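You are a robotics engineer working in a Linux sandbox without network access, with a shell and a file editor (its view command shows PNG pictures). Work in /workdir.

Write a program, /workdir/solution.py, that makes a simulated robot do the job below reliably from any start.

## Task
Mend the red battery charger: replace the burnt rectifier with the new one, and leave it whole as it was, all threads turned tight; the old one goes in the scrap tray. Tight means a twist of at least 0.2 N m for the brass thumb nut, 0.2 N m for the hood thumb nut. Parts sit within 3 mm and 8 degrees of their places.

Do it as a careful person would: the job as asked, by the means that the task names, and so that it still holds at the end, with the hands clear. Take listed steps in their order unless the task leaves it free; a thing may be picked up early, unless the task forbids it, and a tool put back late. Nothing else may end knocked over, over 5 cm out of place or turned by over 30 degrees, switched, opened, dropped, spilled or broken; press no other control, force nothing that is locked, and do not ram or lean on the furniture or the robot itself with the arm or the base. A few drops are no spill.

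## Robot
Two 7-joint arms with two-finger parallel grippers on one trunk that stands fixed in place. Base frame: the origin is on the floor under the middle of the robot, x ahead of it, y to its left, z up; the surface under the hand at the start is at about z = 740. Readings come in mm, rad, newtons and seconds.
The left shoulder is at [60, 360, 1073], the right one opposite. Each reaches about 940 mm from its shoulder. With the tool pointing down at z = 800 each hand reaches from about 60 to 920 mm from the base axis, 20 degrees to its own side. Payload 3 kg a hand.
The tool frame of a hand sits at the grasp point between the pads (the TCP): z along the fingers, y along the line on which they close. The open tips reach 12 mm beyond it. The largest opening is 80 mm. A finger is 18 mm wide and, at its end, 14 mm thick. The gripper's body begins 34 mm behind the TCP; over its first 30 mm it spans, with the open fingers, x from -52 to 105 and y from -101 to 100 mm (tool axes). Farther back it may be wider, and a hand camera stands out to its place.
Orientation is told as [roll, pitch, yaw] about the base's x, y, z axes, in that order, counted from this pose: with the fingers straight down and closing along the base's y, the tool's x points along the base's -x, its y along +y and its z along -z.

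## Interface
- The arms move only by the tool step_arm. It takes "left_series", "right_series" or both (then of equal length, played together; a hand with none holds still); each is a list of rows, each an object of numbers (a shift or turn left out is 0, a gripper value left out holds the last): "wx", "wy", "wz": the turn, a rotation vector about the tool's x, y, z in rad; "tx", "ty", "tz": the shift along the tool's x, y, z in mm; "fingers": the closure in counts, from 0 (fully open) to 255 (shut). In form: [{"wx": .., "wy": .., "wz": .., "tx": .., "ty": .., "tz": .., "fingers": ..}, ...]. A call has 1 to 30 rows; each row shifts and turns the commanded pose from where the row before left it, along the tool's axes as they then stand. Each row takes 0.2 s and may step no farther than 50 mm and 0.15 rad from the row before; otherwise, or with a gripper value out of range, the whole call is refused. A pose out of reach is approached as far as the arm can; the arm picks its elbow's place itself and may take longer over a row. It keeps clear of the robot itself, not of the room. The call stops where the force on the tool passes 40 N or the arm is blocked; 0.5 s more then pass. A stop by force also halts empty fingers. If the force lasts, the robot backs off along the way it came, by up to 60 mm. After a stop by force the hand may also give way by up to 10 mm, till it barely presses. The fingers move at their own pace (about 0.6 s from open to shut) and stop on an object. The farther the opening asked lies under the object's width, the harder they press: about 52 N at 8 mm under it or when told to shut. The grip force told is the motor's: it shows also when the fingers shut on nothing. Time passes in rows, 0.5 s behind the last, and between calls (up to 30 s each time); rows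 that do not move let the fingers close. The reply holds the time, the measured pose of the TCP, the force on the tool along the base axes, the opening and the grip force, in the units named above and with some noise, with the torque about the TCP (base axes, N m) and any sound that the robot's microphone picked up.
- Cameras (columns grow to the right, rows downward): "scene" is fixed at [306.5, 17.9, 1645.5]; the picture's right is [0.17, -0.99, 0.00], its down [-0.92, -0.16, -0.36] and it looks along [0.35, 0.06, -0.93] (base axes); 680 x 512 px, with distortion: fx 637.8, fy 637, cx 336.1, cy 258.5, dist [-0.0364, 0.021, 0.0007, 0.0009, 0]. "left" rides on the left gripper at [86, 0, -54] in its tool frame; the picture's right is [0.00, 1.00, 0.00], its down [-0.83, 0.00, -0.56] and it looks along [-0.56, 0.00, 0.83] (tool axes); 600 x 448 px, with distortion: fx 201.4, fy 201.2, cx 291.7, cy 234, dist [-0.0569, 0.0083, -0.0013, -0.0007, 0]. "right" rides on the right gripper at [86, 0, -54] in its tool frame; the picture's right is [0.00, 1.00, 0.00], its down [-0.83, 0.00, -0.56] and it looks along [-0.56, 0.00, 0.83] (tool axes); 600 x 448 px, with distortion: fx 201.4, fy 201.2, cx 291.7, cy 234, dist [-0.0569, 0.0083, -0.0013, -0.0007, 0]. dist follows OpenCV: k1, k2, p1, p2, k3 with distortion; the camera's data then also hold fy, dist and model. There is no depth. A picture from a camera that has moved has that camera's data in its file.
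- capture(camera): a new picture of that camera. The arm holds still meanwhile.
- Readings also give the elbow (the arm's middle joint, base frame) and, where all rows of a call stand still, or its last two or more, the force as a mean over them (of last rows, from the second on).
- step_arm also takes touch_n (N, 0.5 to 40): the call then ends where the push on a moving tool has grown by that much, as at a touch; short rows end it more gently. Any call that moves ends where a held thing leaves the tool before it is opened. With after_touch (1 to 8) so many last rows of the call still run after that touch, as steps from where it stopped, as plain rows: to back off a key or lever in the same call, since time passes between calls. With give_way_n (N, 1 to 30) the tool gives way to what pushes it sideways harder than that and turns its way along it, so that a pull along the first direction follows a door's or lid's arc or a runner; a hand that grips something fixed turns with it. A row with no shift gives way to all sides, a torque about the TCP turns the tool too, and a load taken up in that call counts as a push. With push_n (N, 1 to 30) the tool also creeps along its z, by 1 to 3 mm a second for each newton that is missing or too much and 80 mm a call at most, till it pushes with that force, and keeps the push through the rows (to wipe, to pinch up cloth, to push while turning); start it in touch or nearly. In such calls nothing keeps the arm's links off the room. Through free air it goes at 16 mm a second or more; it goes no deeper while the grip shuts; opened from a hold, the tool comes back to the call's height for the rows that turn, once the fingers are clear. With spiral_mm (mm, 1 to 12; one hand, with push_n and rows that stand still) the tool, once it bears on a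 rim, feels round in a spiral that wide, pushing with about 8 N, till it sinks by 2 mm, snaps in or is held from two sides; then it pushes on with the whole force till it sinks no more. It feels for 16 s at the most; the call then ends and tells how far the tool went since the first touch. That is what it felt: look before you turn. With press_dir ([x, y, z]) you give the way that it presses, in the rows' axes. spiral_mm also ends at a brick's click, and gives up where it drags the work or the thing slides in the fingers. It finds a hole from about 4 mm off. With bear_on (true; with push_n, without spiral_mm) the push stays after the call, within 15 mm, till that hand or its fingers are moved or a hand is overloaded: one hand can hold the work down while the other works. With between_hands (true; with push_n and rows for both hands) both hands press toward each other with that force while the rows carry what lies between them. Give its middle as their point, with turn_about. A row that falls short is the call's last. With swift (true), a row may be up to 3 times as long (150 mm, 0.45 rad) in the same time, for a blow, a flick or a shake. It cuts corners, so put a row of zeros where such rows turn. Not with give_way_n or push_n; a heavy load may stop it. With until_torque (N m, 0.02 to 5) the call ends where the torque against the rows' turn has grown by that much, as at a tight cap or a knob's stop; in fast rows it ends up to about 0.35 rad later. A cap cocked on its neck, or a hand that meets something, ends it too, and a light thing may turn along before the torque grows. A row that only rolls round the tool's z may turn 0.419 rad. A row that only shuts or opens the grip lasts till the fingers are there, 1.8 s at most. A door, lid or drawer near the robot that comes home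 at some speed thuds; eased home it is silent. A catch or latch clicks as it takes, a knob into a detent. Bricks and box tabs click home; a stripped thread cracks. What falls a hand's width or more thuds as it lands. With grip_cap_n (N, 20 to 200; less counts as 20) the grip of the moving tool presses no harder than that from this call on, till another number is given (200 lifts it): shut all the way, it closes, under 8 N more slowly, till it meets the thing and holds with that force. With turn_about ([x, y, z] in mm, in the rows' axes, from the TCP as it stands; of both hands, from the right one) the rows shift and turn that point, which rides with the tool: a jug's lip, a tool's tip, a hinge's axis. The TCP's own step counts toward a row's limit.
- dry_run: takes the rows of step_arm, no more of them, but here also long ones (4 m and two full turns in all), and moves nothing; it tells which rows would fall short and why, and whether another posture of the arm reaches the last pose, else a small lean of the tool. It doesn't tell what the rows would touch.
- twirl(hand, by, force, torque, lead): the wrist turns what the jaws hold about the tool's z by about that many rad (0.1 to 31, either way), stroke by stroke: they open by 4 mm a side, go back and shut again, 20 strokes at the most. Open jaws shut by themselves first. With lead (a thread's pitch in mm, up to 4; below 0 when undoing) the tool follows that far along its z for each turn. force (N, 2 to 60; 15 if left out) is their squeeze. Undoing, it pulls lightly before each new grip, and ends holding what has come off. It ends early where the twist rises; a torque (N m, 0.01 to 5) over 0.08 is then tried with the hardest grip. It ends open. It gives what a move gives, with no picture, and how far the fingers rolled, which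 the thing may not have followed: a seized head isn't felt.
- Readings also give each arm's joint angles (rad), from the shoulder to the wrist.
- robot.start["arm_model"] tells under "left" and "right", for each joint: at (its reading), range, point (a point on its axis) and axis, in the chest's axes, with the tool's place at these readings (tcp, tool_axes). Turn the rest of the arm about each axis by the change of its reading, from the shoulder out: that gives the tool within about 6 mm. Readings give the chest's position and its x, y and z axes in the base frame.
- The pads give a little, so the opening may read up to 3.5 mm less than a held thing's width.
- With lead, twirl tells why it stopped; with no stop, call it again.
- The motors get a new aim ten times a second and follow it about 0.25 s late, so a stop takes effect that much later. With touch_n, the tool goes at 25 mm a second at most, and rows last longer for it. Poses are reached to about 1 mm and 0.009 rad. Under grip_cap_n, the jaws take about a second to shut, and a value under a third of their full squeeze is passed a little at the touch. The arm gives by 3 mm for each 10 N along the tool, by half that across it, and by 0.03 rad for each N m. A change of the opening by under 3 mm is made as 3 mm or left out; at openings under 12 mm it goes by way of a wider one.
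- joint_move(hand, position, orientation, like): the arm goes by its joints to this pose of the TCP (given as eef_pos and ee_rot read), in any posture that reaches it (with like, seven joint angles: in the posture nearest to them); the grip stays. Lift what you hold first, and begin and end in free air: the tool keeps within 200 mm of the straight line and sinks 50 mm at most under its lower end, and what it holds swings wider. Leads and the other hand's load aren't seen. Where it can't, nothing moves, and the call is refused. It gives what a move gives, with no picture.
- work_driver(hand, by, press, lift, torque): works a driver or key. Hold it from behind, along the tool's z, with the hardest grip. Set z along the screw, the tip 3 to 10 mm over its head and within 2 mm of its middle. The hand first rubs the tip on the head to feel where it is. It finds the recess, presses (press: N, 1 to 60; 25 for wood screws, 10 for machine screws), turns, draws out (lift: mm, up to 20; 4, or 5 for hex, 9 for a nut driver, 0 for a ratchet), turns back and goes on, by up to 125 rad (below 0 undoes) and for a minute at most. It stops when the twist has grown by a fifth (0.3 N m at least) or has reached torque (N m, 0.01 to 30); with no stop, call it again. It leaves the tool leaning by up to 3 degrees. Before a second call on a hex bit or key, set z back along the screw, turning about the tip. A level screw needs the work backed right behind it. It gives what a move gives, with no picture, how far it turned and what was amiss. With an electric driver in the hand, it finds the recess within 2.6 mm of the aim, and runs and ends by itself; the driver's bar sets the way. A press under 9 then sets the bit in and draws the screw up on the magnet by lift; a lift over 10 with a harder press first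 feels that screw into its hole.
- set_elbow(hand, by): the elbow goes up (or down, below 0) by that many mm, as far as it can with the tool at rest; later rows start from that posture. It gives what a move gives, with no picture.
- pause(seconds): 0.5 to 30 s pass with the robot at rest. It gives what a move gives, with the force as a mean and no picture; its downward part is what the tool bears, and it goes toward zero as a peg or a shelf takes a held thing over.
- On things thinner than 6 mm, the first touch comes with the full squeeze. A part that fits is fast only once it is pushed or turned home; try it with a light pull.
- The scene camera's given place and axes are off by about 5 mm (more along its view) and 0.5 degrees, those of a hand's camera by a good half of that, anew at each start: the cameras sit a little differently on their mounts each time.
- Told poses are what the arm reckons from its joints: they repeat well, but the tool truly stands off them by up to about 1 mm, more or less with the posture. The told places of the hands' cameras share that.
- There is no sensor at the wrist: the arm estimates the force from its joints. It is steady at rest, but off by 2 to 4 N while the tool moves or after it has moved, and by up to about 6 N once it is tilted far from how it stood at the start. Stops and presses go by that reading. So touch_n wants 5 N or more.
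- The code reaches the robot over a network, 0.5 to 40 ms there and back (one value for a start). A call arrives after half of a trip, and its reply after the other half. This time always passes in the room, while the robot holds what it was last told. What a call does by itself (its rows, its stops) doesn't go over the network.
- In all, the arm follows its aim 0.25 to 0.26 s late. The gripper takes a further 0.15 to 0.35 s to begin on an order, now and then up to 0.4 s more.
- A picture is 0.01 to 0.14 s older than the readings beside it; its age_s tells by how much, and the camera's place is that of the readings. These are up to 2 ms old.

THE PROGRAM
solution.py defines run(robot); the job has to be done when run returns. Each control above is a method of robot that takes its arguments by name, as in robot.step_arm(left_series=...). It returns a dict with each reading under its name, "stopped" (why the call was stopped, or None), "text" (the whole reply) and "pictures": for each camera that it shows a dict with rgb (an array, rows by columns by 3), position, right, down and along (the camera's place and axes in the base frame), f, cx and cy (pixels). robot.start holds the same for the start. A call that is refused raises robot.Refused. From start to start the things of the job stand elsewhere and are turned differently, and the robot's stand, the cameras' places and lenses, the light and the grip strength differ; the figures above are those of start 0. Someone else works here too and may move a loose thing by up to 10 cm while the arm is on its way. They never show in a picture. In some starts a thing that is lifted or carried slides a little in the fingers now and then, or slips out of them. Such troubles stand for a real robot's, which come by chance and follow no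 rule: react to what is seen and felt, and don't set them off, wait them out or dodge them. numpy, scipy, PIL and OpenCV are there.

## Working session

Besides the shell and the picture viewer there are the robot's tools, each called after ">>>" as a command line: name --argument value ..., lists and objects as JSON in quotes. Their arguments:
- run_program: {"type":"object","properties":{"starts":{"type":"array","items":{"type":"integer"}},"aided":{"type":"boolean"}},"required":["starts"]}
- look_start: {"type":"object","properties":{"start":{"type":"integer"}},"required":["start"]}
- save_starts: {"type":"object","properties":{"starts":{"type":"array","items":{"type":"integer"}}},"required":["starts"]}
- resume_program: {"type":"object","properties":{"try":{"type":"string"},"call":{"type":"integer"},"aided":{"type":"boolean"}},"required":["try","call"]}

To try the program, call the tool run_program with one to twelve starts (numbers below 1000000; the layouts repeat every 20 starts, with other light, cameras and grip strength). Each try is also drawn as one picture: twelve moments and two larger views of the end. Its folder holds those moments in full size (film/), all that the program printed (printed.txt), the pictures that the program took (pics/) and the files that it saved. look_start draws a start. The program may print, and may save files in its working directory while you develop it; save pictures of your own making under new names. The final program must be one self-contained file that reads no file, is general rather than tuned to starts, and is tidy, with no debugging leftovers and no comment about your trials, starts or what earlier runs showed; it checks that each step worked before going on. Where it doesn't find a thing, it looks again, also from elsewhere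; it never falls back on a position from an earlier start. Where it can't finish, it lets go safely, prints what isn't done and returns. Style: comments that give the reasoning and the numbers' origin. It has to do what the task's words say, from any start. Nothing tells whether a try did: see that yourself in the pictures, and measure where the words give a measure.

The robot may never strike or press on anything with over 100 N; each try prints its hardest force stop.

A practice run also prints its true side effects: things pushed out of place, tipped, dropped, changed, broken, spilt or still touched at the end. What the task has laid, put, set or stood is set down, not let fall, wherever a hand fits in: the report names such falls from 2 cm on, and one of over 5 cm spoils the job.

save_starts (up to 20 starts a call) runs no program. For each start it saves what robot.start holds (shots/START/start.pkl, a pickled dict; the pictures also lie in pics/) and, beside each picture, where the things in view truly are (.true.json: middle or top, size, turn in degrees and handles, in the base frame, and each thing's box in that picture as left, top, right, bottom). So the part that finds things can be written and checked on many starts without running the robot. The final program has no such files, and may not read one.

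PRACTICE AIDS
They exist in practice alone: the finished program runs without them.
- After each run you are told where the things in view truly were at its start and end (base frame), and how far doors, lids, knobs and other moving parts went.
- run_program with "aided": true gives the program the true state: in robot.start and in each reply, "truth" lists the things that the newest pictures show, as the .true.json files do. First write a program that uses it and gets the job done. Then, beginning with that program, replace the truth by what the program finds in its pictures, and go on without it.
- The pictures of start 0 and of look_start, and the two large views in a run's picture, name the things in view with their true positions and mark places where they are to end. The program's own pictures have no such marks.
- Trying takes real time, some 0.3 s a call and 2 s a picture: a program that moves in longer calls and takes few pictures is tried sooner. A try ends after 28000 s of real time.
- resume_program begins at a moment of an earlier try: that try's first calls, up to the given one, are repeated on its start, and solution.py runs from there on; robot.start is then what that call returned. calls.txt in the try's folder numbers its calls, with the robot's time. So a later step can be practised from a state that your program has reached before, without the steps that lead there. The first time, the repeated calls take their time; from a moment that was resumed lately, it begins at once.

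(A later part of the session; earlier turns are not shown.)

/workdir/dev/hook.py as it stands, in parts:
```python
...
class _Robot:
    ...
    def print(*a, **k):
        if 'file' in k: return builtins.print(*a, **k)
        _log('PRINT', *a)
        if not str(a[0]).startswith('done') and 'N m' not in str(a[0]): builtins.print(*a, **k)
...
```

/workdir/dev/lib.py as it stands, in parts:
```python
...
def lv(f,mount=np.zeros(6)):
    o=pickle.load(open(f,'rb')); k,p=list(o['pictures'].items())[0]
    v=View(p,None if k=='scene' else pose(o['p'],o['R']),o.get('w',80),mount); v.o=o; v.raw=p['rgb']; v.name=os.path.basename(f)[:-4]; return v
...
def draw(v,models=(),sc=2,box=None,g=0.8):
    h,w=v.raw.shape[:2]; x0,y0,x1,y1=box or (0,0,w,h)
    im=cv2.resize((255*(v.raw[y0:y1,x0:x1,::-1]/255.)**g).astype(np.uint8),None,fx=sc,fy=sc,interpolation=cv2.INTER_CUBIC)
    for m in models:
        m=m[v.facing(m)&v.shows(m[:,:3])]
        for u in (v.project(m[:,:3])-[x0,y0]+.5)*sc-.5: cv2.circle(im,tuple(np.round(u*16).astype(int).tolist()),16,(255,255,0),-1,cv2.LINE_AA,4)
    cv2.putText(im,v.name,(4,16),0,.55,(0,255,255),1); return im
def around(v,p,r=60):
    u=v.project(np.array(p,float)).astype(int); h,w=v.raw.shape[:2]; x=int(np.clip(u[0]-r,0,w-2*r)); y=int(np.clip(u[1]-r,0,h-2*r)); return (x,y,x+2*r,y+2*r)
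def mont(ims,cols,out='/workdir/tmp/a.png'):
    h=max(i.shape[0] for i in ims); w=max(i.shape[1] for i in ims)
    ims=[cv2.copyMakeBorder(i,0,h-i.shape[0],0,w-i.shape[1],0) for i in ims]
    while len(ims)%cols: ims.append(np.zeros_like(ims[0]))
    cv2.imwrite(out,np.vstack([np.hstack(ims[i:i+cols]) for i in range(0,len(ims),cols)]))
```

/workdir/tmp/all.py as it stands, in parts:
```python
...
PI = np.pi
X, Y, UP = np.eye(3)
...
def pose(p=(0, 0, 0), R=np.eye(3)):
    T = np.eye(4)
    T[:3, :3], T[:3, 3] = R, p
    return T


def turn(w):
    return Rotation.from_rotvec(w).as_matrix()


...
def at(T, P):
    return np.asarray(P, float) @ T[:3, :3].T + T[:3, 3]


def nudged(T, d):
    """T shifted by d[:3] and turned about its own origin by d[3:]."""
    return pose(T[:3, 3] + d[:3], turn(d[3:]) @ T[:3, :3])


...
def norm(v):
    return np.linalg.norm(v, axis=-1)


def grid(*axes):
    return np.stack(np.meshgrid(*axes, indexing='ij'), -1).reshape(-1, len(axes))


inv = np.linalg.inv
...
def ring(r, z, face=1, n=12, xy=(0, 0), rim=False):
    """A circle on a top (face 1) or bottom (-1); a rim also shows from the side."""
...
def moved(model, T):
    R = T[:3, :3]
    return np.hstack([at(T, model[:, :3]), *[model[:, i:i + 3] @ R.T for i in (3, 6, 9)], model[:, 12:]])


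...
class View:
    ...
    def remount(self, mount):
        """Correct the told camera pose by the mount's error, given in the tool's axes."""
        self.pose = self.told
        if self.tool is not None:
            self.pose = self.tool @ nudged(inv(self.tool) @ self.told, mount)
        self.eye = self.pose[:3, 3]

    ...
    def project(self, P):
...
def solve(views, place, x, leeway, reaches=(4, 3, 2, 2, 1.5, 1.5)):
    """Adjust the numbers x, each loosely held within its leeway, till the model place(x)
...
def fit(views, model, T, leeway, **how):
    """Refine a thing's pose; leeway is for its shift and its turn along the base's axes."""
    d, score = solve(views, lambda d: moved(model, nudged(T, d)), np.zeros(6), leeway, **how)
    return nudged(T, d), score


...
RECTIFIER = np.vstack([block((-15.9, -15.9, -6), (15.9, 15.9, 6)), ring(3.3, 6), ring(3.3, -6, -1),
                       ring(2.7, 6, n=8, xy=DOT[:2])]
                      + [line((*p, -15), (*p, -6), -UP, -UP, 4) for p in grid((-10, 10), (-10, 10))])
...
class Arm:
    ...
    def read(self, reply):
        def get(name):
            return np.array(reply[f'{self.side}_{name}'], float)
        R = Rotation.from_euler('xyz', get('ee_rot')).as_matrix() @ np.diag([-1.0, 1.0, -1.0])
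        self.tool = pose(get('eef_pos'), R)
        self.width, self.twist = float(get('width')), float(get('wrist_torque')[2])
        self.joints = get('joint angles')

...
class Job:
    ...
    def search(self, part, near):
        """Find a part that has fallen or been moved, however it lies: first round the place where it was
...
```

```bash
cd /workdir && cat > dev/sl.sh <<'E'
#!/bin/bash
# short log
grep -v '   \. [rl] \|comes_along = False\|PRINT done\|LOOK\|every row is in' $1/log.txt | cut -c1-${2:-150}
E
dev/sl.sh runs/023_start32 | grep -v 'set_down\|close_on .* True'
```

```text
[ 254  473.5] PRINT heat sink 0 x z fall 3 6 -9.2
[ 269  500.1] PRED [ 400.3 -193.6  761.5] y-60.0 t90.0
[ 279  518.2]    , joint_move {'hand': 'right', 'position': [383.63480872944655, -168.68308715677233, 1020.5], 'orientation': [0.0, 0.0, -0.9815899225
[ 288  524.9] < locate ([ 402.8 -197.3  760.8] y29.8 t90.0, 0.63) views 4 1 s
[ 288  524.9]     truth heat sink [403.0, -197.0, 761.0] -60.0 90
[ 288  524.9] PRINT heat sink 1 x z fall 0 6 -0.6
[ 307  555.0] PRED [ 401.2 -195.2  750. ] y-45.1 t180.0
[ 324  572.6] < locate ([ 400.1 -194.2  749.2] y176.6 t180.0, 0.69) views 4 1 s
[ 324  572.6] > rescue heat sink 0
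[ 340  604.2] > search heat sink [ 399.8 -194.7  762.7]
[ 352  613.7] < locate ([ 394.  -201.3  760.9] y-140.4 t90.0, 0.59) views 4 1 s
[ 352  613.7]     truth heat sink [394.0, -202.0, 761.0] -51.0 90
[ 352  613.7] < rescue heat sink = True 
[ 352  613.7] > rescue heat sink 0
[ 368  637.9] > search heat sink [ 391.1 -196.5  886.8]
[ 379  646.0] < locate ([ 385.8 -190.7  761. ] y-139.8 t90.0, 0.58) views 4 1 s
[ 379  646.0]     truth heat sink [386.0, -191.0, 761.0] -50.0 90
[ 379  646.0] > rescue heat sink 0
[ 397  674.8] > search heat sink [ 380.5 -185.2  753.8]
[ 409  684.5] < locate ([ 379.2 -183.9  750.2] y-2.0 t0.0, 0.68) views 4 1 s
[ 409  684.5]     truth heat sink [379.0, -184.0, 749.0] -5.0 0
[ 409  684.5] < rescue heat sink = True 
[ 409  684.5] PRINT hood nut 0 x z fall 0 9 -4.4
[ 428  713.6] PRED [364.  -89.3 753.2] y180.0 t90.0
[ 445  731.8] < locate ([365.3 -88.8 752. ] y90.9 t90.0, 0.42) views 4 1 s
[ 445  731.8]     truth hood thumb nut [366.0, -89.0, 752.0] 1.0 90
[ 445  731.8] PRINT hood nut 1 x z fall 0 9 2.3
[ 464  764.2] PRED [ 363.6 -306.8  747.5] y-144.1 t180.0
[ 480  781.9] < locate ([ 360.6 -305.3  747.4] y179.5 t180.0, 0.59) views 4 1 s
[ 480  781.9] > rescue hood nut 0
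[ 483  788.9]    , dry_run {} None ['left hand would fall short: row 9, 10 (row 9: the arm would meet the other arm; short by 7.0 mm and 0.611 rad; no
[ 484  788.9]    , dry_run {} None ['left hand would fall short: row 9, 10 (row 9: the arm would meet the other arm; short by 3.0 mm and 0.209 rad; no
[ 485  788.9]    , dry_run {} None ['left hand would fall short: row 9, 10 (row 9: the arm would meet the other arm; short by 4.0 mm and 0.209 rad; no
[ 486  788.9]    , dry_run {} None ['left hand would fall short: row 9, 10 (row 9: the arm would meet the other arm; short by 4.0 mm and 0.209 rad; no
[ 500  801.9] < close_on hood nut = False 
[ 500  801.9] > search hood nut [ 360.3 -305.2  747.5]
[ 511  814.0] < locate ([ 360.6 -305.1  747.6] y179.8 t180.0, 0.58) views 4 1 s
[ 511  814.0] < rescue hood nut = False 
[ 511  814.0] > rescue hood nut 0
[ 514  823.9]    , dry_run {} None ['left hand would fall short: row 8, 9, 10 (row 8: the arm would meet the other arm; short by 5.0 mm and 0.401 rad;
[ 515  823.9]    , dry_run {} None ['left hand would fall short: row 8, 9, 10 (row 8: the arm would meet the other arm; short by 6.0 mm and 0.384 rad;
[ 516  823.9]    , dry_run {} None ['left hand would fall short: row 8, 9, 10 (row 8: the arm would meet the other arm; short by 8.0 mm and 0.384 rad;
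[ 517  823.9]    , dry_run {} None ['left hand would fall short: row 8, 9, 10 (row 8: the arm would meet the other arm; short by 10.0 mm and 0.367 rad
[ 518  823.9]    , dry_run {} None ['left hand would fall short: row 8, 9, 10 (row 8: the arm would meet the other arm; short by 4.0 mm and 0.384 rad;
[ 519  823.9]    , dry_run {} None ['left hand would fall short: row 8, 9, 10 (row 8: the arm would meet the other arm; short by 7.0 mm and 0.384 rad;
[ 520  823.9]    , dry_run {} None ['left hand would fall short: row 8, 9, 10 (row 8: the arm would meet the other arm; short by 9.0 mm and 0.367 rad;
[ 521  823.9]    , dry_run {} None ['left hand would fall short: row 8, 9, 10 (row 8: the arm would meet the other arm; short by 6.0 mm and 0.384 rad;
[ 538  852.4] > search hood nut [ 354.8 -296.   753.7]
[ 543  860.9]    , joint_move {'hand': 'right', 'position': [346.2703492008636, -267.2042707716411, 1020.5], 'orientation': [-4.440892098500626e-16, 4
[ 548  869.2]    , joint_move {'hand': 'right', 'position': [325.86173309908514, -303.8929297654586, 1020.5], 'orientation': [0.0, 0.0, 0.267359552761
[ 554  873.9] < locate ([ 353.6 -300.   752.1] y-117.8 t90.0, 0.44) views 4 1 s
[ 554  873.9]     truth hood thumb nut [353.0, -300.0, 752.0] -28.0 90
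[ 554  873.9] < rescue hood nut = True 
[ 554  873.9] > rescue hood nut 0
[ 555  873.9]    , dry_run {} None ['right hand would fall short: row 5, 6, 7, 10, 11, 12 (row 5: joint 4 at its end (1 is at the shoulder); short by 
[ 556  873.9]    , dry_run {} None ['right hand would fall short: row 5, 6, 7, 10, 11, 12 (row 5: joint 4 at its end (1 is at the shoulder); short by 
[ 557  873.9]    , dry_run {} None ['right hand would fall short: row 5, 6, 7, 10, 11, 12 (row 5: joint 4 at its end (1 is at the shoulder); short by 
[ 558  873.9]    , dry_run {} None ['right hand would fall short: row 5, 6, 7, 11, 12, 13, 14, 15 (row 5: joint 4 at its end (1 is at the shoulder); s
[ 561  883.3]    , dry_run {} None ['left hand would fall short: row 3 (row 3: the arm would meet the other arm; short by 46.0 mm and 0.035 rad; anoth
[ 562  883.3]    , dry_run {} None ['left hand would fall short: row 3 (row 3: the arm would meet the other arm; short by 46.0 mm and 0.035 rad; anoth
[ 563  883.3]    , dry_run {} None ['left hand would fall short: row 3, 7, 8 (row 3: the arm would meet the other arm; short by 46.0 mm and 0.035 rad;
[ 564  883.3]    , dry_run {} None ['left hand would fall short: row 3, 10, 11 (row 3: the arm would meet the other arm; short by 46.0 mm and 0.035 ra
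[ 566  884.1]    , dry_run {} None ['right hand would fall short: row 2, 3, 4, 5 (row 2: joint 2, 4 at its end (1 is at the shoulder); short by 56.0 m
[ 567  884.1]    , dry_run {} None ['right hand would fall short: row 2, 3, 4 (row 2: joint 2, 4 at its end (1 is at the shoulder); short by 56.0 mm a
[ 568  884.1]    , dry_run {} None ['right hand would fall short: row 2, 3, 4, 5 (row 2: joint 2, 4 at its end (1 is at the shoulder); short by 56.0 m
[ 569  884.1]    , dry_run {} None ['right hand would fall short: row 2, 3, 4, 5 (row 2: joint 2, 4 at its end (1 is at the shoulder); short by 56.0 m
[ 571  884.8]    , dry_run {} None ['left hand would fall short: row 3 (row 3: the arm would meet the other arm; short by 33.0 mm and 0.017 rad; anoth
[ 572  884.8]    , dry_run {} None ['left hand would fall short: row 3 (row 3: the arm would meet the other arm; short by 33.0 mm and 0.017 rad; anoth
[ 573  884.8]    , dry_run {} None ['left hand would fall short: row 3, 8 (row 3: the arm would meet the other arm; short by 33.0 mm and 0.017 rad; no
[ 574  884.8]    , dry_run {} None ['left hand would fall short: row 3, 7, 8 (row 3: the arm would meet the other arm; short by 33.0 mm and 0.017 rad;
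[ 576  885.6]    , dry_run {} None ["right hand would fall short: row 5, 6, 7, 8, 9 (row 5: the arm would meet the robot's body; short by 54.0 mm and 
[ 577  885.6]    , dry_run {} None ["right hand would fall short: row 5, 6, 7, 8, 12, 13 (row 5: the arm would meet the robot's body; short by 54.0 mm
[ 578  885.6]    , dry_run {} None ["right hand would fall short: row 5, 6, 7, 8, 13, 14, 15 (row 5: the arm would meet the robot's body; short by 54.
[ 579  885.6]    , dry_run {} None ["right hand would fall short: row 5, 6, 7, 8, 9 (row 5: the arm would meet the robot's body; short by 54.0 mm and 
[ 581  886.3]    , dry_run {} None ['left hand would fall short: row 11 (row 11: the arm would meet the other arm; short by 1.0 mm and 0.244 rad; anot
[ 582  886.3]    , dry_run {} None ['left hand would fall short: row 11 (row 11: the arm would meet the other arm; short by 1.0 mm and 0.175 rad; anot
[ 584  892.2]    , joint_move {'hand': 'left', 'position': [420.0, 510.0, 1080.5], 'orientation': [4.81482486096809e-35, 0.0, 7.34260791297634e-33], '
[ 602  923.7] > search hood nut [ 326.4 -294.3  748.3]
[ 612  945.6]    , joint_move {'hand': 'right', 'position': [306.7000000000003, -284.50000000000034, 1020.5000000000006], 'orientation': [0.0049999999
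[ 617  953.2]    , joint_move {'hand': 'right', 'position': [299.2999999999997, -302.60000000000025, 1020.5000000000002], 'orientation': [0.0030000000
[ 622  961.8]    , joint_move {'hand': 'right', 'position': [334.719440036732, -323.12870987496296, 1020.5000000000001], 'orientation': [0.0, 0.0, 1.8
[ 625  964.4] < locate ([ 328.6 -296.2  746.9] y-0.2 t0.0, 0.70) views 4 1 s
[ 625  964.4]     truth hood thumb nut [329.0, -297.0, 747.0] -5.0 0
[ 625  964.4] < rescue hood nut = True 
[ 625  964.4] PRINT new rectifier 0 x z fall 6 9 -3.0
[ 626  964.4]    , dry_run {} None ['right hand would fall short: row 12 (row 12: joint 5 at its end (1 is at the shoulder); short by 23.0 mm and 0.01
[ 645  994.5] PRED [ 454.4 -289.3  756.4] y119.2 t90.0
[ 662 1016.5] < locate ([ 452.1 -287.5  755.6] y-90.8 t90.0, 0.39) views 4 1 s
[ 662 1016.5]     truth new rectifier [457.0, -288.0, 756.0] 90.0 90
[ 662 1016.5] PRINT new rectifier 1 x z fall 0 9 0.3
[ 680 1048.6] PRED [ 433.6 -292.2  746.5] y0.1 t180.0
[ 697 1066.6] < locate ([ 433.8 -289.7  745.5] y-90.1 t180.0, 0.62) views 4 1 s
[ 697 1066.6] > rescue new rectifier 0
[ 700 1072.5]    , joint_move {'hand': 'right', 'position': [463.08089399453587, -286.774961186296, 1020.5], 'orientation': [0.0, 0.0, -2.958855369191
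[ 717 1100.0] > search new rectifier [ 441.6 -288.7  756.9]
[ 722 1109.4]    , joint_move {'hand': 'right', 'position': [471.02487682396804, -283.046983612513, 1020.5], 'orientation': [0.0, 0.0, -2.952247792994
[ 731 1116.4] < locate ([ 438.9 -288.2  755.9] y90.8 t90.0, 0.42) views 4 1 s
[ 731 1116.4]     truth new rectifier [434.0, -288.0, 756.0] -89.0 90
[ 731 1116.4] < locate ([ 438.8 -280.4  755.9] y90.8 t90.0, 0.21) views 4 1 s
[ 731 1116.4]     truth new rectifier [434.0, -288.0, 756.0] -89.0 90
[ 731 1116.4] < locate ([ 428.9 -277.9  755.8] y179.4 t90.0, 0.15) views 4 1 s
[ 731 1116.4]     truth new rectifier [434.0, -288.0, 756.0] -89.0 90
[ 731 1116.4] < rescue new rectifier = True 
[ 731 1116.4] > rescue new rectifier 0
[ 732 1116.4]    , dry_run {} None ['right hand would fall short: row 13 (row 13: joint 5 at its end (1 is at the shoulder); short by 46.0 mm and 0.0 
[ 733 1116.4]    , dry_run {} None ['right hand would fall short: row 13 (row 13: joint 5 at its end (1 is at the shoulder); short by 69.0 mm and 0.0 
[ 734 1116.4]    , dry_run {} None ['right hand would fall short: row 13 (row 13: joint 5 at its end (1 is at the shoulder); short by 71.0 mm and 0.0 
[ 754 1155.2] > search new rectifier [ 432.3 -290.9  755.6]
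[ 766 1165.0] < locate ([ 432.1 -293.   754.8] y1.4 t0.0, 0.64) views 4 1 s
[ 766 1165.0]     truth new rectifier [432.0, -293.0, 750.0] 1.0 0
[ 766 1165.0] < rescue new rectifier = True 
[ 766 1165.0] PRINT brass nut 0 x z fall 0 9 -4.3
[ 780 1183.3] < close_on brass nut = False 
[ 780 1183.3] PRINT missed
[ 780 1183.3] PRINT steps done 11 real 550 s
```

```bash
cd /workdir && L=runs/023_start32/log.txt; grep -B7 'close_on .* False' $L | cut -c1-215; echo; grep 'left the tool' $L | cut -c1-200; grep '^\[ 26[2-6]' $L | cut -c1-150
```

```text
[ 494  796.8]    . r 2  [361.5, -306.7, 887.3] [-0.004, -0.491, -1.044] F [-0.2, -1.6, -1.0] Tz 0.24 w 37.8 q -0.07 -0.37 0.40 3.02 -0.80 0.48 2.08  ["right hand out of reach, approached as far as the arm can: row 1
[ 495  797.5]    . r 2  [361.5, -306.7, 887.3] [-0.004, -0.491, -1.044] F [-0.4, -1.6, -1.1] Tz 0.24 w 37.8 q -0.07 -0.37 0.40 3.02 -0.80 0.48 2.08  ["right hand out of reach, approached as far as the arm can: row 1
[ 496  798.2]    . r 2  [361.5, -306.7, 887.3] [-0.004, -0.491, -1.044] F [-0.2, -1.6, -1.1] Tz 0.23 w 37.8 q -0.07 -0.37 0.40 3.02 -0.80 0.48 2.08  ["right hand out of reach, approached as far as the arm can: row 1
[ 497  798.9]    . r 2  [361.5, -306.7, 887.3] [-0.004, -0.491, -1.044] F [-0.4, -1.6, -1.0] Tz 0.26 w 37.8 q -0.07 -0.37 0.40 3.02 -0.80 0.48 2.08  ["right hand out of reach, approached as far as the arm can: row 1
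[ 498  799.6]    . r 30 {'touch_n': 6} [361.5, -306.7, 887.3] [-0.004, -0.491, -1.044] F [-0.3, -1.5, -1.0] Tz 0.24 w 37.8 q -0.07 -0.37 0.40 3.02 -0.80 0.48 2.08  ["right hand out of reach, approached as far as the
[ 499  800.4]    . r 30 {'touch_n': 9} [361.5, -306.7, 887.3] [-0.004, -0.491, -1.044] F [-0.4, -1.7, -1.1] Tz 0.25 w 37.8 q -0.07 -0.37 0.40 3.02 -0.80 0.48 2.08  ["right hand out of reach, approached as far as the
[ 500  801.9]    . r 5  [360.7, -306.1, 932.6] [-0.004, -0.491, -1.042] F [-1.3, -2.8, -2.1] Tz 0.11 w 37.8 q 0.18 -0.54 0.19 3.03 -0.66 0.66 1.92  
[ 500  801.9] < close_on hood nut = False 
--
[ 774 1175.9]    . r 1  [469.4, -80.2, 772.9] [-0.004, -0.492, -0.002] F [0.3, -0.5, -0.7] Tz -0.09 w 38.1 q 1.54 0.81 -0.98 2.44 -0.98 -0.34 1.86  
[ 775 1176.6]    . r 1  [469.9, -79.2, 773.1] [0.005, -0.492, 0.002] F [-0.1, -2.0, -0.8] Tz 0.02 w 38.1 q 1.54 0.82 -0.99 2.44 -0.97 -0.36 1.86  
[ 776 1177.3]    . r 1  [470.1, -80.2, 773.9] [0.005, -0.492, 0.0] F [0.7, -1.0, -1.6] Tz -0.05 w 38.1 q 1.52 0.79 -0.96 2.46 -0.89 -0.34 1.76  
[ 777 1178.6]    . r 4 {'touch_n': 6} [470.0, -80.1, 757.4] [0.003, -0.492, 0.002] F [0.7, -2.0, -1.3] Tz 0.07 w 38.1 q 1.49 0.81 -0.88 2.47 -0.70 -0.35 1.60  
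[ 778 1180.7]    . r 2 {'grip_cap_n': 25} [470.2, -80.2, 757.7] [0.004, -0.484, 0.0] F [0.3, -0.5, -1.7] Tz -0.03 w 0.0 q 1.47 0.80 -0.87 2.47 -0.71 -0.34 1.59  
[ 779 1181.8]    . r 1  [470.2, -80.2, 757.7] [0.004, -0.484, 0.0] F [0.2, -0.6, -1.8] Tz -0.03 w 37.1 q 1.47 0.80 -0.87 2.47 -0.71 -0.34 1.59  
[ 780 1183.3]    . r 5  [469.6, -80.2, 802.0] [0.004, -0.484, 0.002] F [-0.3, -1.3, -2.0] Tz -0.18 w 37.1 q 1.50 0.62 -0.92 2.52 -0.76 -0.23 1.54  
[ 780 1183.3] < close_on brass nut = False 

[ 367  636.6]    . r 10  [393.7, -199.6, 890.9] [0.005, 0.743, -0.871] F [0.0, 0.3, -1.6] Tz 0.14 w 22.8 q -0.32 0.04 0.51 2.58 0.72 1.06 0.53 STOP stopped in row 9 (right hand): the held thing left t
[ 262  485.0]    . r 2 {'grip_cap_n': 25} [464.5, -138.7, 756.2] [0.005, -0.489, 0.52] F [0.3, -1.3, 0.8] Tz 0.14 w 41.6 q 1.71 0.87 -0.93 2.44 2.31 0
[ 262  485.0] < close_on heat sink = True 
[ 262  485.0] > set_down heat sink [ 403.6 -199.3  764.1] y-60.0 t128.0
[ 263  486.3]    . r 4 {'grip_cap_n': 25} [464.3, -138.4, 774.7] [0.005, -0.489, 0.52] F [0.6, -1.1, -1.5] Tz -0.12 w 41.6 q 1.73 0.81 -0.97 2.46 2.26
[ 264  487.8]    . r 5  [464.2, -138.5, 891.3] [0.005, -0.489, 0.52] F [0.2, -1.9, -1.9] Tz -0.06 w 41.6 q 1.96 0.34 -1.24 2.58 1.76 0.19 -1.42  
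[ 265  492.7]    . r 22  [404.2, -199.2, 891.6] [0.002, 0.904, -1.046] F [0.1, 1.8, -1.2] Tz 0.08 w 41.6 q 1.43 0.43 -1.33 2.51 1.15 1.49 0.33  
[ 266  495.4]    . r 11  [403.8, -200.1, 789.2] [0.002, 0.902, -1.047] F [-1.4, 0.6, -0.1] Tz 0.13 w 41.6 q 1.14 0.72 -0.98 2.44 1.38 1.52 0.13  
```

```bash
cd /workdir && cat > dev/t9.py <<'E'
exec(open('/workdir/dev/lib.py').read())
import re
log=open('/workdir/runs/023_start32/log.txt').read().split('\n')
ims=[]
for i,l in enumerate(log):
    if 'PRED' in l:
        n=next(re.search(r'LOOK (v\d+)',x).group(1) for x in log[i:] if 'LOOK' in x)
        p=[float(x) for x in re.search(r'PRED \[(.*?)\]',l).group(1).split()]
        v=lv('/workdir/runs/023_start32/%s.pkl'%n); v.remount(v.o['mount'])
        ims.append(draw(v,[],3,around(v,p,60),g=.6))
mont(ims,3)
E
python dev/t9.py
```

```text
(no output)
```

View /workdir/tmp/a.png

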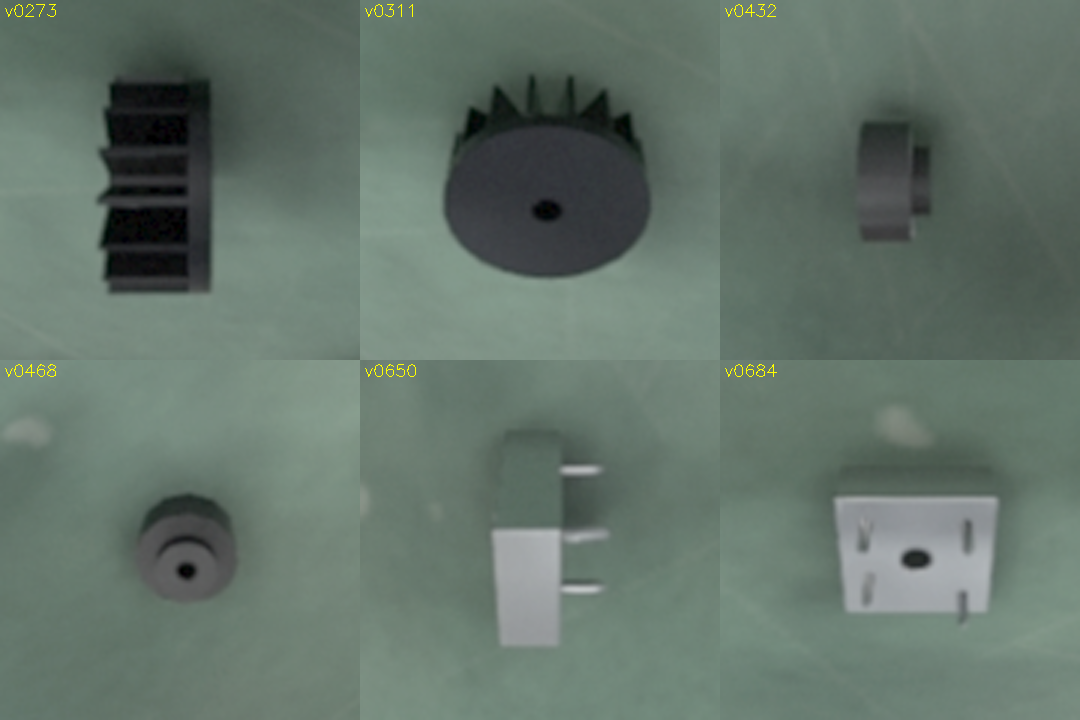

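```bash
cd /workdir && cat > dev/t10.py <<'E'
exec(open('/workdir/dev/lib.py').read())
def L(n):
    v=lv('/workdir/runs/023_start32/v%04d.pkl'%n); v.remount(v.o['mount']); return v
v=L(468); T=pose((360.6,-305.3,747.4),turn(X*PI))
def place(x): return moved(np.vstack([ring(x[3],-7,-1,24),ring(x[4],-2.1,-1,24),ring(x[5],-7,-1,12)]),nudged(T,np.r_[x[:3],0,0,0]))
print(solve([v],place,[0,0,0,7.5,12.6,2.3],[2,2,.1,1,1,1]))
v=L(684); T=pose((433.8,-289.7,745.9),turn(UP*np.radians(-90.1))@turn(X*PI))
T,s=fit([v],RECTIFIER,T,[2,2,.5,0,0,.05]); print(T,s)
for u in ((863,548),(968,550),(867,602),(962,613)):
    box=around(v,(433.6,-292.2,746.5),60); px=np.array([(u[0]-720)/3+box[0],(u[1]-360)/3+box[1]])
    G=at(T,grid(np.arange(-16,16,.25),np.arange(-16,16,.25),(-6,))); k=norm(v.project(G)-px).argmin(); print(at(inv(T),G[k]))
E
python dev/t10.py
python - <<'E'
def edit(f,*pairs):
    s=open(f).read()
    for a,b in pairs:
        assert s.count(a)==1,(f,a,s.count(a)); s=s.replace(a,b)
    open(f,'w').write(s)
open('/workdir/dev/ed.py','w').write('''def edit(f,*pairs):
    f='/workdir/'+f; s=open(f).read()
    for a,b in pairs:
        assert s.count(a)==1,(f,a,s.count(a)); s=s.replace(a,b)
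    open(f,'w').write(s)
def cut(f,a,b,new):
    f='/workdir/'+f; s=open(f).read(); assert s.count(a)==1,(f,a,s.count(a)); i=s.index(a); j=s.index(b,i) if b else len(s)
    open(f,'w').write(s[:i]+new+s[j:])
''')
E
```

```text
(array([-0.5 , -0.21, -0.  ,  7.72, 12.71,  2.35]), 0.5106734903562672)
[[   0.     -1.     -0.    433.38]
 [  -1.     -0.     -0.   -289.52]
 [   0.      0.     -1.    745.86]
 [   0.      0.      0.      1.  ]] 0.5617782056036018
[10.75  2.5  -6.  ]
[-11.   2.  -6.]
[ 10.75 -13.75  -6.  ]
[-10.5 -16.   -6. ]
```

```bash
cd /workdir && ls && wc -l src/*.py && cat build.py && cat dev/hook.py && ls runs | tail -30
```

```text
build.py
dev
lst.py
mm.py
mont.py
pics
runs
shots
solution.py
src
start0
tmp
   76 src/a_head.py
   43 src/b_shapes.py
  148 src/c_view.py
   88 src/d_kit.py
  144 src/e_find.py
  206 src/f_arm.py
  774 src/g_job.py
    8 src/z_run.py
 1487 total
import sys,glob,base64,pickle,argparse
ap=argparse.ArgumentParser(); ap.add_argument('--dev',action='store_true'); ap.add_argument('--ck'); ap.add_argument('--stop',type=int,default=-1); ap.add_argument('--extra'); a=ap.parse_args()
src=''.join(open(f).read() for f in sorted(glob.glob('/workdir/src/[a-z]_*.py')))
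if a.dev or a.ck or a.extra:
    r=b''
    if a.ck:
        r=open(a.ck,'rb').read(); st=pickle.loads(r)
        if 'state' in st: st=st['state']; r=pickle.dumps(st)
        print('resume at call',st['_n'])
    src+='\nRESUME=%r\nSTOP_AT=%d\nEXTRA=None\n'%(base64.b64encode(r),a.stop)+open('/workdir/dev/hook.py').read()
    if a.extra: src+='\n'+open(a.extra).read()
compile(src,'s','exec'); open('/workdir/solution.py','w').write(src)


# ================= development hook
import pickle, base64, time, traceback
np.set_printoptions(precision=1, suppress=True, linewidth=200)
_S = dict(n=0, pic=0, t=0.0, last=None)
_LOG = open('log.txt', 'w')
def _log(*a):
    print('[%4d %6.1f]' % (_S['n'], _S['t']), *a, file=_LOG); _LOG.flush()
def _f(v):
    if isinstance(v, np.ndarray) and v.shape == (4, 4):
        return '%s y%.1f t%.1f' % (v[:3, 3], np.degrees(yaw_of(v)), np.degrees(tilt_of(v)))
    if isinstance(v, Part): return v.name
    if isinstance(v, Arm): return v.side
    if isinstance(v, View): return 'view'
    if isinstance(v, (tuple, list)): return '(' + ', '.join(_f(x) for x in v) + ')'
    if isinstance(v, (float, np.floating)): return '%.2f' % v
    if callable(v): return getattr(v, '__name__', '?')
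    return str(v)
_NAMES = ('nut', 'hood', 'chassis', 'board', 'rect', 'sink', 'tray')
def _truth(o):
    return ' | '.join('%s %s y%d t%d' % (x['name'].replace('thumb ', '').replace('charger ', '').replace(' rectifier', ''), '%d,%d,%d' % tuple(x['centre']), x['yaw'] + 90, x['tilt'])
                      for x in o.get('truth') or [] if any(k in x['name'] for k in _NAMES) and 'centre' in x)
class _Robot:
    def __init__(s, r): s.r = r; s.start = r.start; s.Refused = r.Refused
    def __getattr__(s, k):
        def call(**kw):
            o = getattr(s.r, k)(**kw); _S['n'] += 1; _S['t'] = o.get('t', _S['t']); _S['last'] = o
            ex = [l for l in o['text'].split('\n') if not l.startswith(('left_', 'right_', 'chest', 't:', 'stopped', 'stops so', 'truth')) and 'joints allow' not in l and l.strip()]
            if k == 'step_arm':
                h = 'left' if 'left_series' in kw else 'right'; rows = kw[h + '_series']
                how = {a: b for a, b in kw.items() if 'series' not in a}
                _log('   .', h[0], len(rows), how or '', o[h + '_eef_pos'], o[h + '_ee_rot'], 'F', o[h + '_ft_force'], 'Tz', o[h + '_wrist_torque'][2], 'w', o[h + '_width'], 'q', ' '.join('%.2f' % q for q in o[h + '_joint angles']), 'STOP ' + o['stopped'][:110] if o['stopped'] else '', ex or '')
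            elif k != 'capture':
                _log('   ,', k, {a: b for a, b in kw.items() if 'series' not in a}, o.get('stopped'), ex, ' '.join('%.2f' % q for q in o.get(kw.get('hand', 'left') + '_joint angles', [])))
            return o
        return call
_look = Arm.look
def _look2(self):
    v = _look(self); o = _S['last']; _S['pic'] += 1
    name = 'v%04d' % _S['n']
    pickle.dump(dict(pictures=o['pictures'], truth=o.get('truth'), p=self.tool[:3, 3], R=self.tool[:3, :3], w=self.width, mount=self.mount.copy(), state=_state(_S['job'])), open(name + '.pkl', 'wb'))
    _log('LOOK', name, _truth(o))
    return v
Arm.look = _look2
def _wrap(cls, name):
    fn = getattr(cls, name)
    def g(self, *a, **k):
        if name in _ENTER: _log('>', name, *[_f(x) for x in a])
        r = fn(self, *a, **k)
        extra = ''
        if name == 'find_charger': extra = _f(self.charger)
        if name == 'find_tray': extra = _f(self.tray)
        if name == 'check_grip': extra = _f(a[0].grip) + ' world ' + _f(self.arm.tool @ a[0].grip)
        if name in ('feel_table', 'calibrate'): extra = 'table %.1f mount %s' % (self.table, self.arm.mount * [1, 1, 1, 1e3, 1e3, 1e3])
        if name not in _ENTER or r is not None: _log('<', name, *[_f(x) for x in a if isinstance(x, Part)], '=', _f(r), extra)
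        return r
    g.__name__ = name
    setattr(cls, name, g)
_ENTER = ('bring', 'rescue', 'refind_charger', 'take', 'search', 'undo', 'tighten', 'mount', 'park', 'scrap', 'set_down')
for _n in _ENTER + ('find_charger', 'find_tray', 'check_grip', 'feel_table', 'calibrate', 'recognise', 'free_spot', 'snug', 'comes_along', 'measure', 'centre_on', 'confirm', 'close_on'):
    if hasattr(Job, _n): _wrap(Job, _n)
def _wrapf(name):
    fn = globals()[name]
    def g(*a):
        t0 = time.time(); r = fn(*a); _log('<', name, _f(r), 'views', len(a[0]), '%.0f s' % (time.time() - t0))
        for x in (_S['last'].get('truth') or []):
            if a[1].name.split()[0] in x['name'] and a[1].name.split()[-1] in x['name'] and 'centre' in x and (x['tilt'] or 'hood' not in x['name'] or r[0] is None or norm(r[0][:2, 3] - x['centre'][:2]) < 30): _log('    truth', x['name'], x['centre'], x['yaw'] + 90, x['tilt'])
        return r
    globals()[name] = g
_wrapf('locate'); _wrapf('locate_hood')
def _state(job):
    st = {k: v for k, v in vars(job).items() if isinstance(v, (np.ndarray, float, int, bool, np.floating, type(None)))}
    st['_arms'] = [{k: v for k, v in vars(a).items() if k not in ('robot', 'load')} for a in job.arms]
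    st['_loads'] = [job.parts.index(a.load) if a.load else None for a in job.arms]
    st['_parts'] = [{k: v for k, v in vars(p).items() if k in ('pose', 'grip', 'seated', 'seat', 'strokes')} for p in job.parts]
    st['_arm'] = [job.arms.index(a) if a else None for a in (job.arm, job.worker)]
    st['_strokes'] = {job.parts.index(p): n for p, n in getattr(job, 'strokes', {}).items()}
    st['_n'] = _S['n']
    return st
def _restore(job, st):
    for k, v in st.items():
        if k[0] != '_': setattr(job, k, v)
    for a, d, l in zip(job.arms, st['_arms'], st['_loads']): vars(a).update(d); a.load = None if l is None else job.parts[l]
    for p, d in zip(job.parts, st['_parts']): vars(p).update(d)
    job.arm, job.worker = [None if i is None else job.arms[i] for i in st['_arm']]
_steps = Job.steps
def _steps2(self):
    def w(action):
        def g(*a):
            pickle.dump(_state(self), open('ck%02d.pkl' % self.done, 'wb')); _log('=== STEP', self.done)
            if self.done == STOP_AT: raise Stuck('dev stop')
            return action(*a)
        return g
    return [(n, w(a), *t) for n, a, *t in _steps(self)]
Job.steps = _steps2
_init = Job.__init__
def _init2(self, robot):
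    if RESUME:
        st = pickle.loads(base64.b64decode(RESUME)); _S['n'] = st['_n']
        fake = {'arm_model': {s: {'point': [[60, y, 0]]} for s, y in (('left', 360), ('right', -360))}}
        for s in ('left', 'right'): fake.update({s + '_ee_rot': [0, 0, 0], s + '_eef_pos': [0, 0, 0], s + '_width': 80, s + '_wrist_torque': [0, 0, 0], s + '_ft_force': [0, 0, 0], s + '_joint angles': [0] * 7})
        robot.start = fake
    _init(self, robot); _S['job'] = self
    if RESUME:
        _restore(self, st)
        if self.bare is not None and self.bare.dtype != np.uint8: self.bare = (self.bare > 0).astype(np.uint8)
        for p in self.parts: p.seat = np.array(p.seat, float)
    if EXTRA: EXTRA(self)
Job.__init__ = _init2
_run = run
def run(robot):
    t0 = time.time()
    import builtins
    global print
    def print(*a, **k):
        if 'file' in k: return builtins.print(*a, **k)
        _log('PRINT', *a)
        if not str(a[0]).startswith('done') and 'N m' not in str(a[0]): builtins.print(*a, **k)
    try: _run(_Robot(robot))
    except Exception: _log(traceback.format_exc()); builtins.print(traceback.format_exc()[-900:])
    print('steps done', _S['job'].done, 'real %.0f s' % (time.time() - t0))
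008_start0
009_start0
010_start0
011_start9
012_start9
013_start9
014_start9
015_start9
016_start9
017_start27
018_start27
019_start20
019_start21
019_start23
019_start25
020_start22
020_start24
020_start26
020_start30
020_start31
020_start32
020_start33
020_start34
020_start35
020_start36
020_start45
020_start48
021_start22
022_start32
023_start32
```

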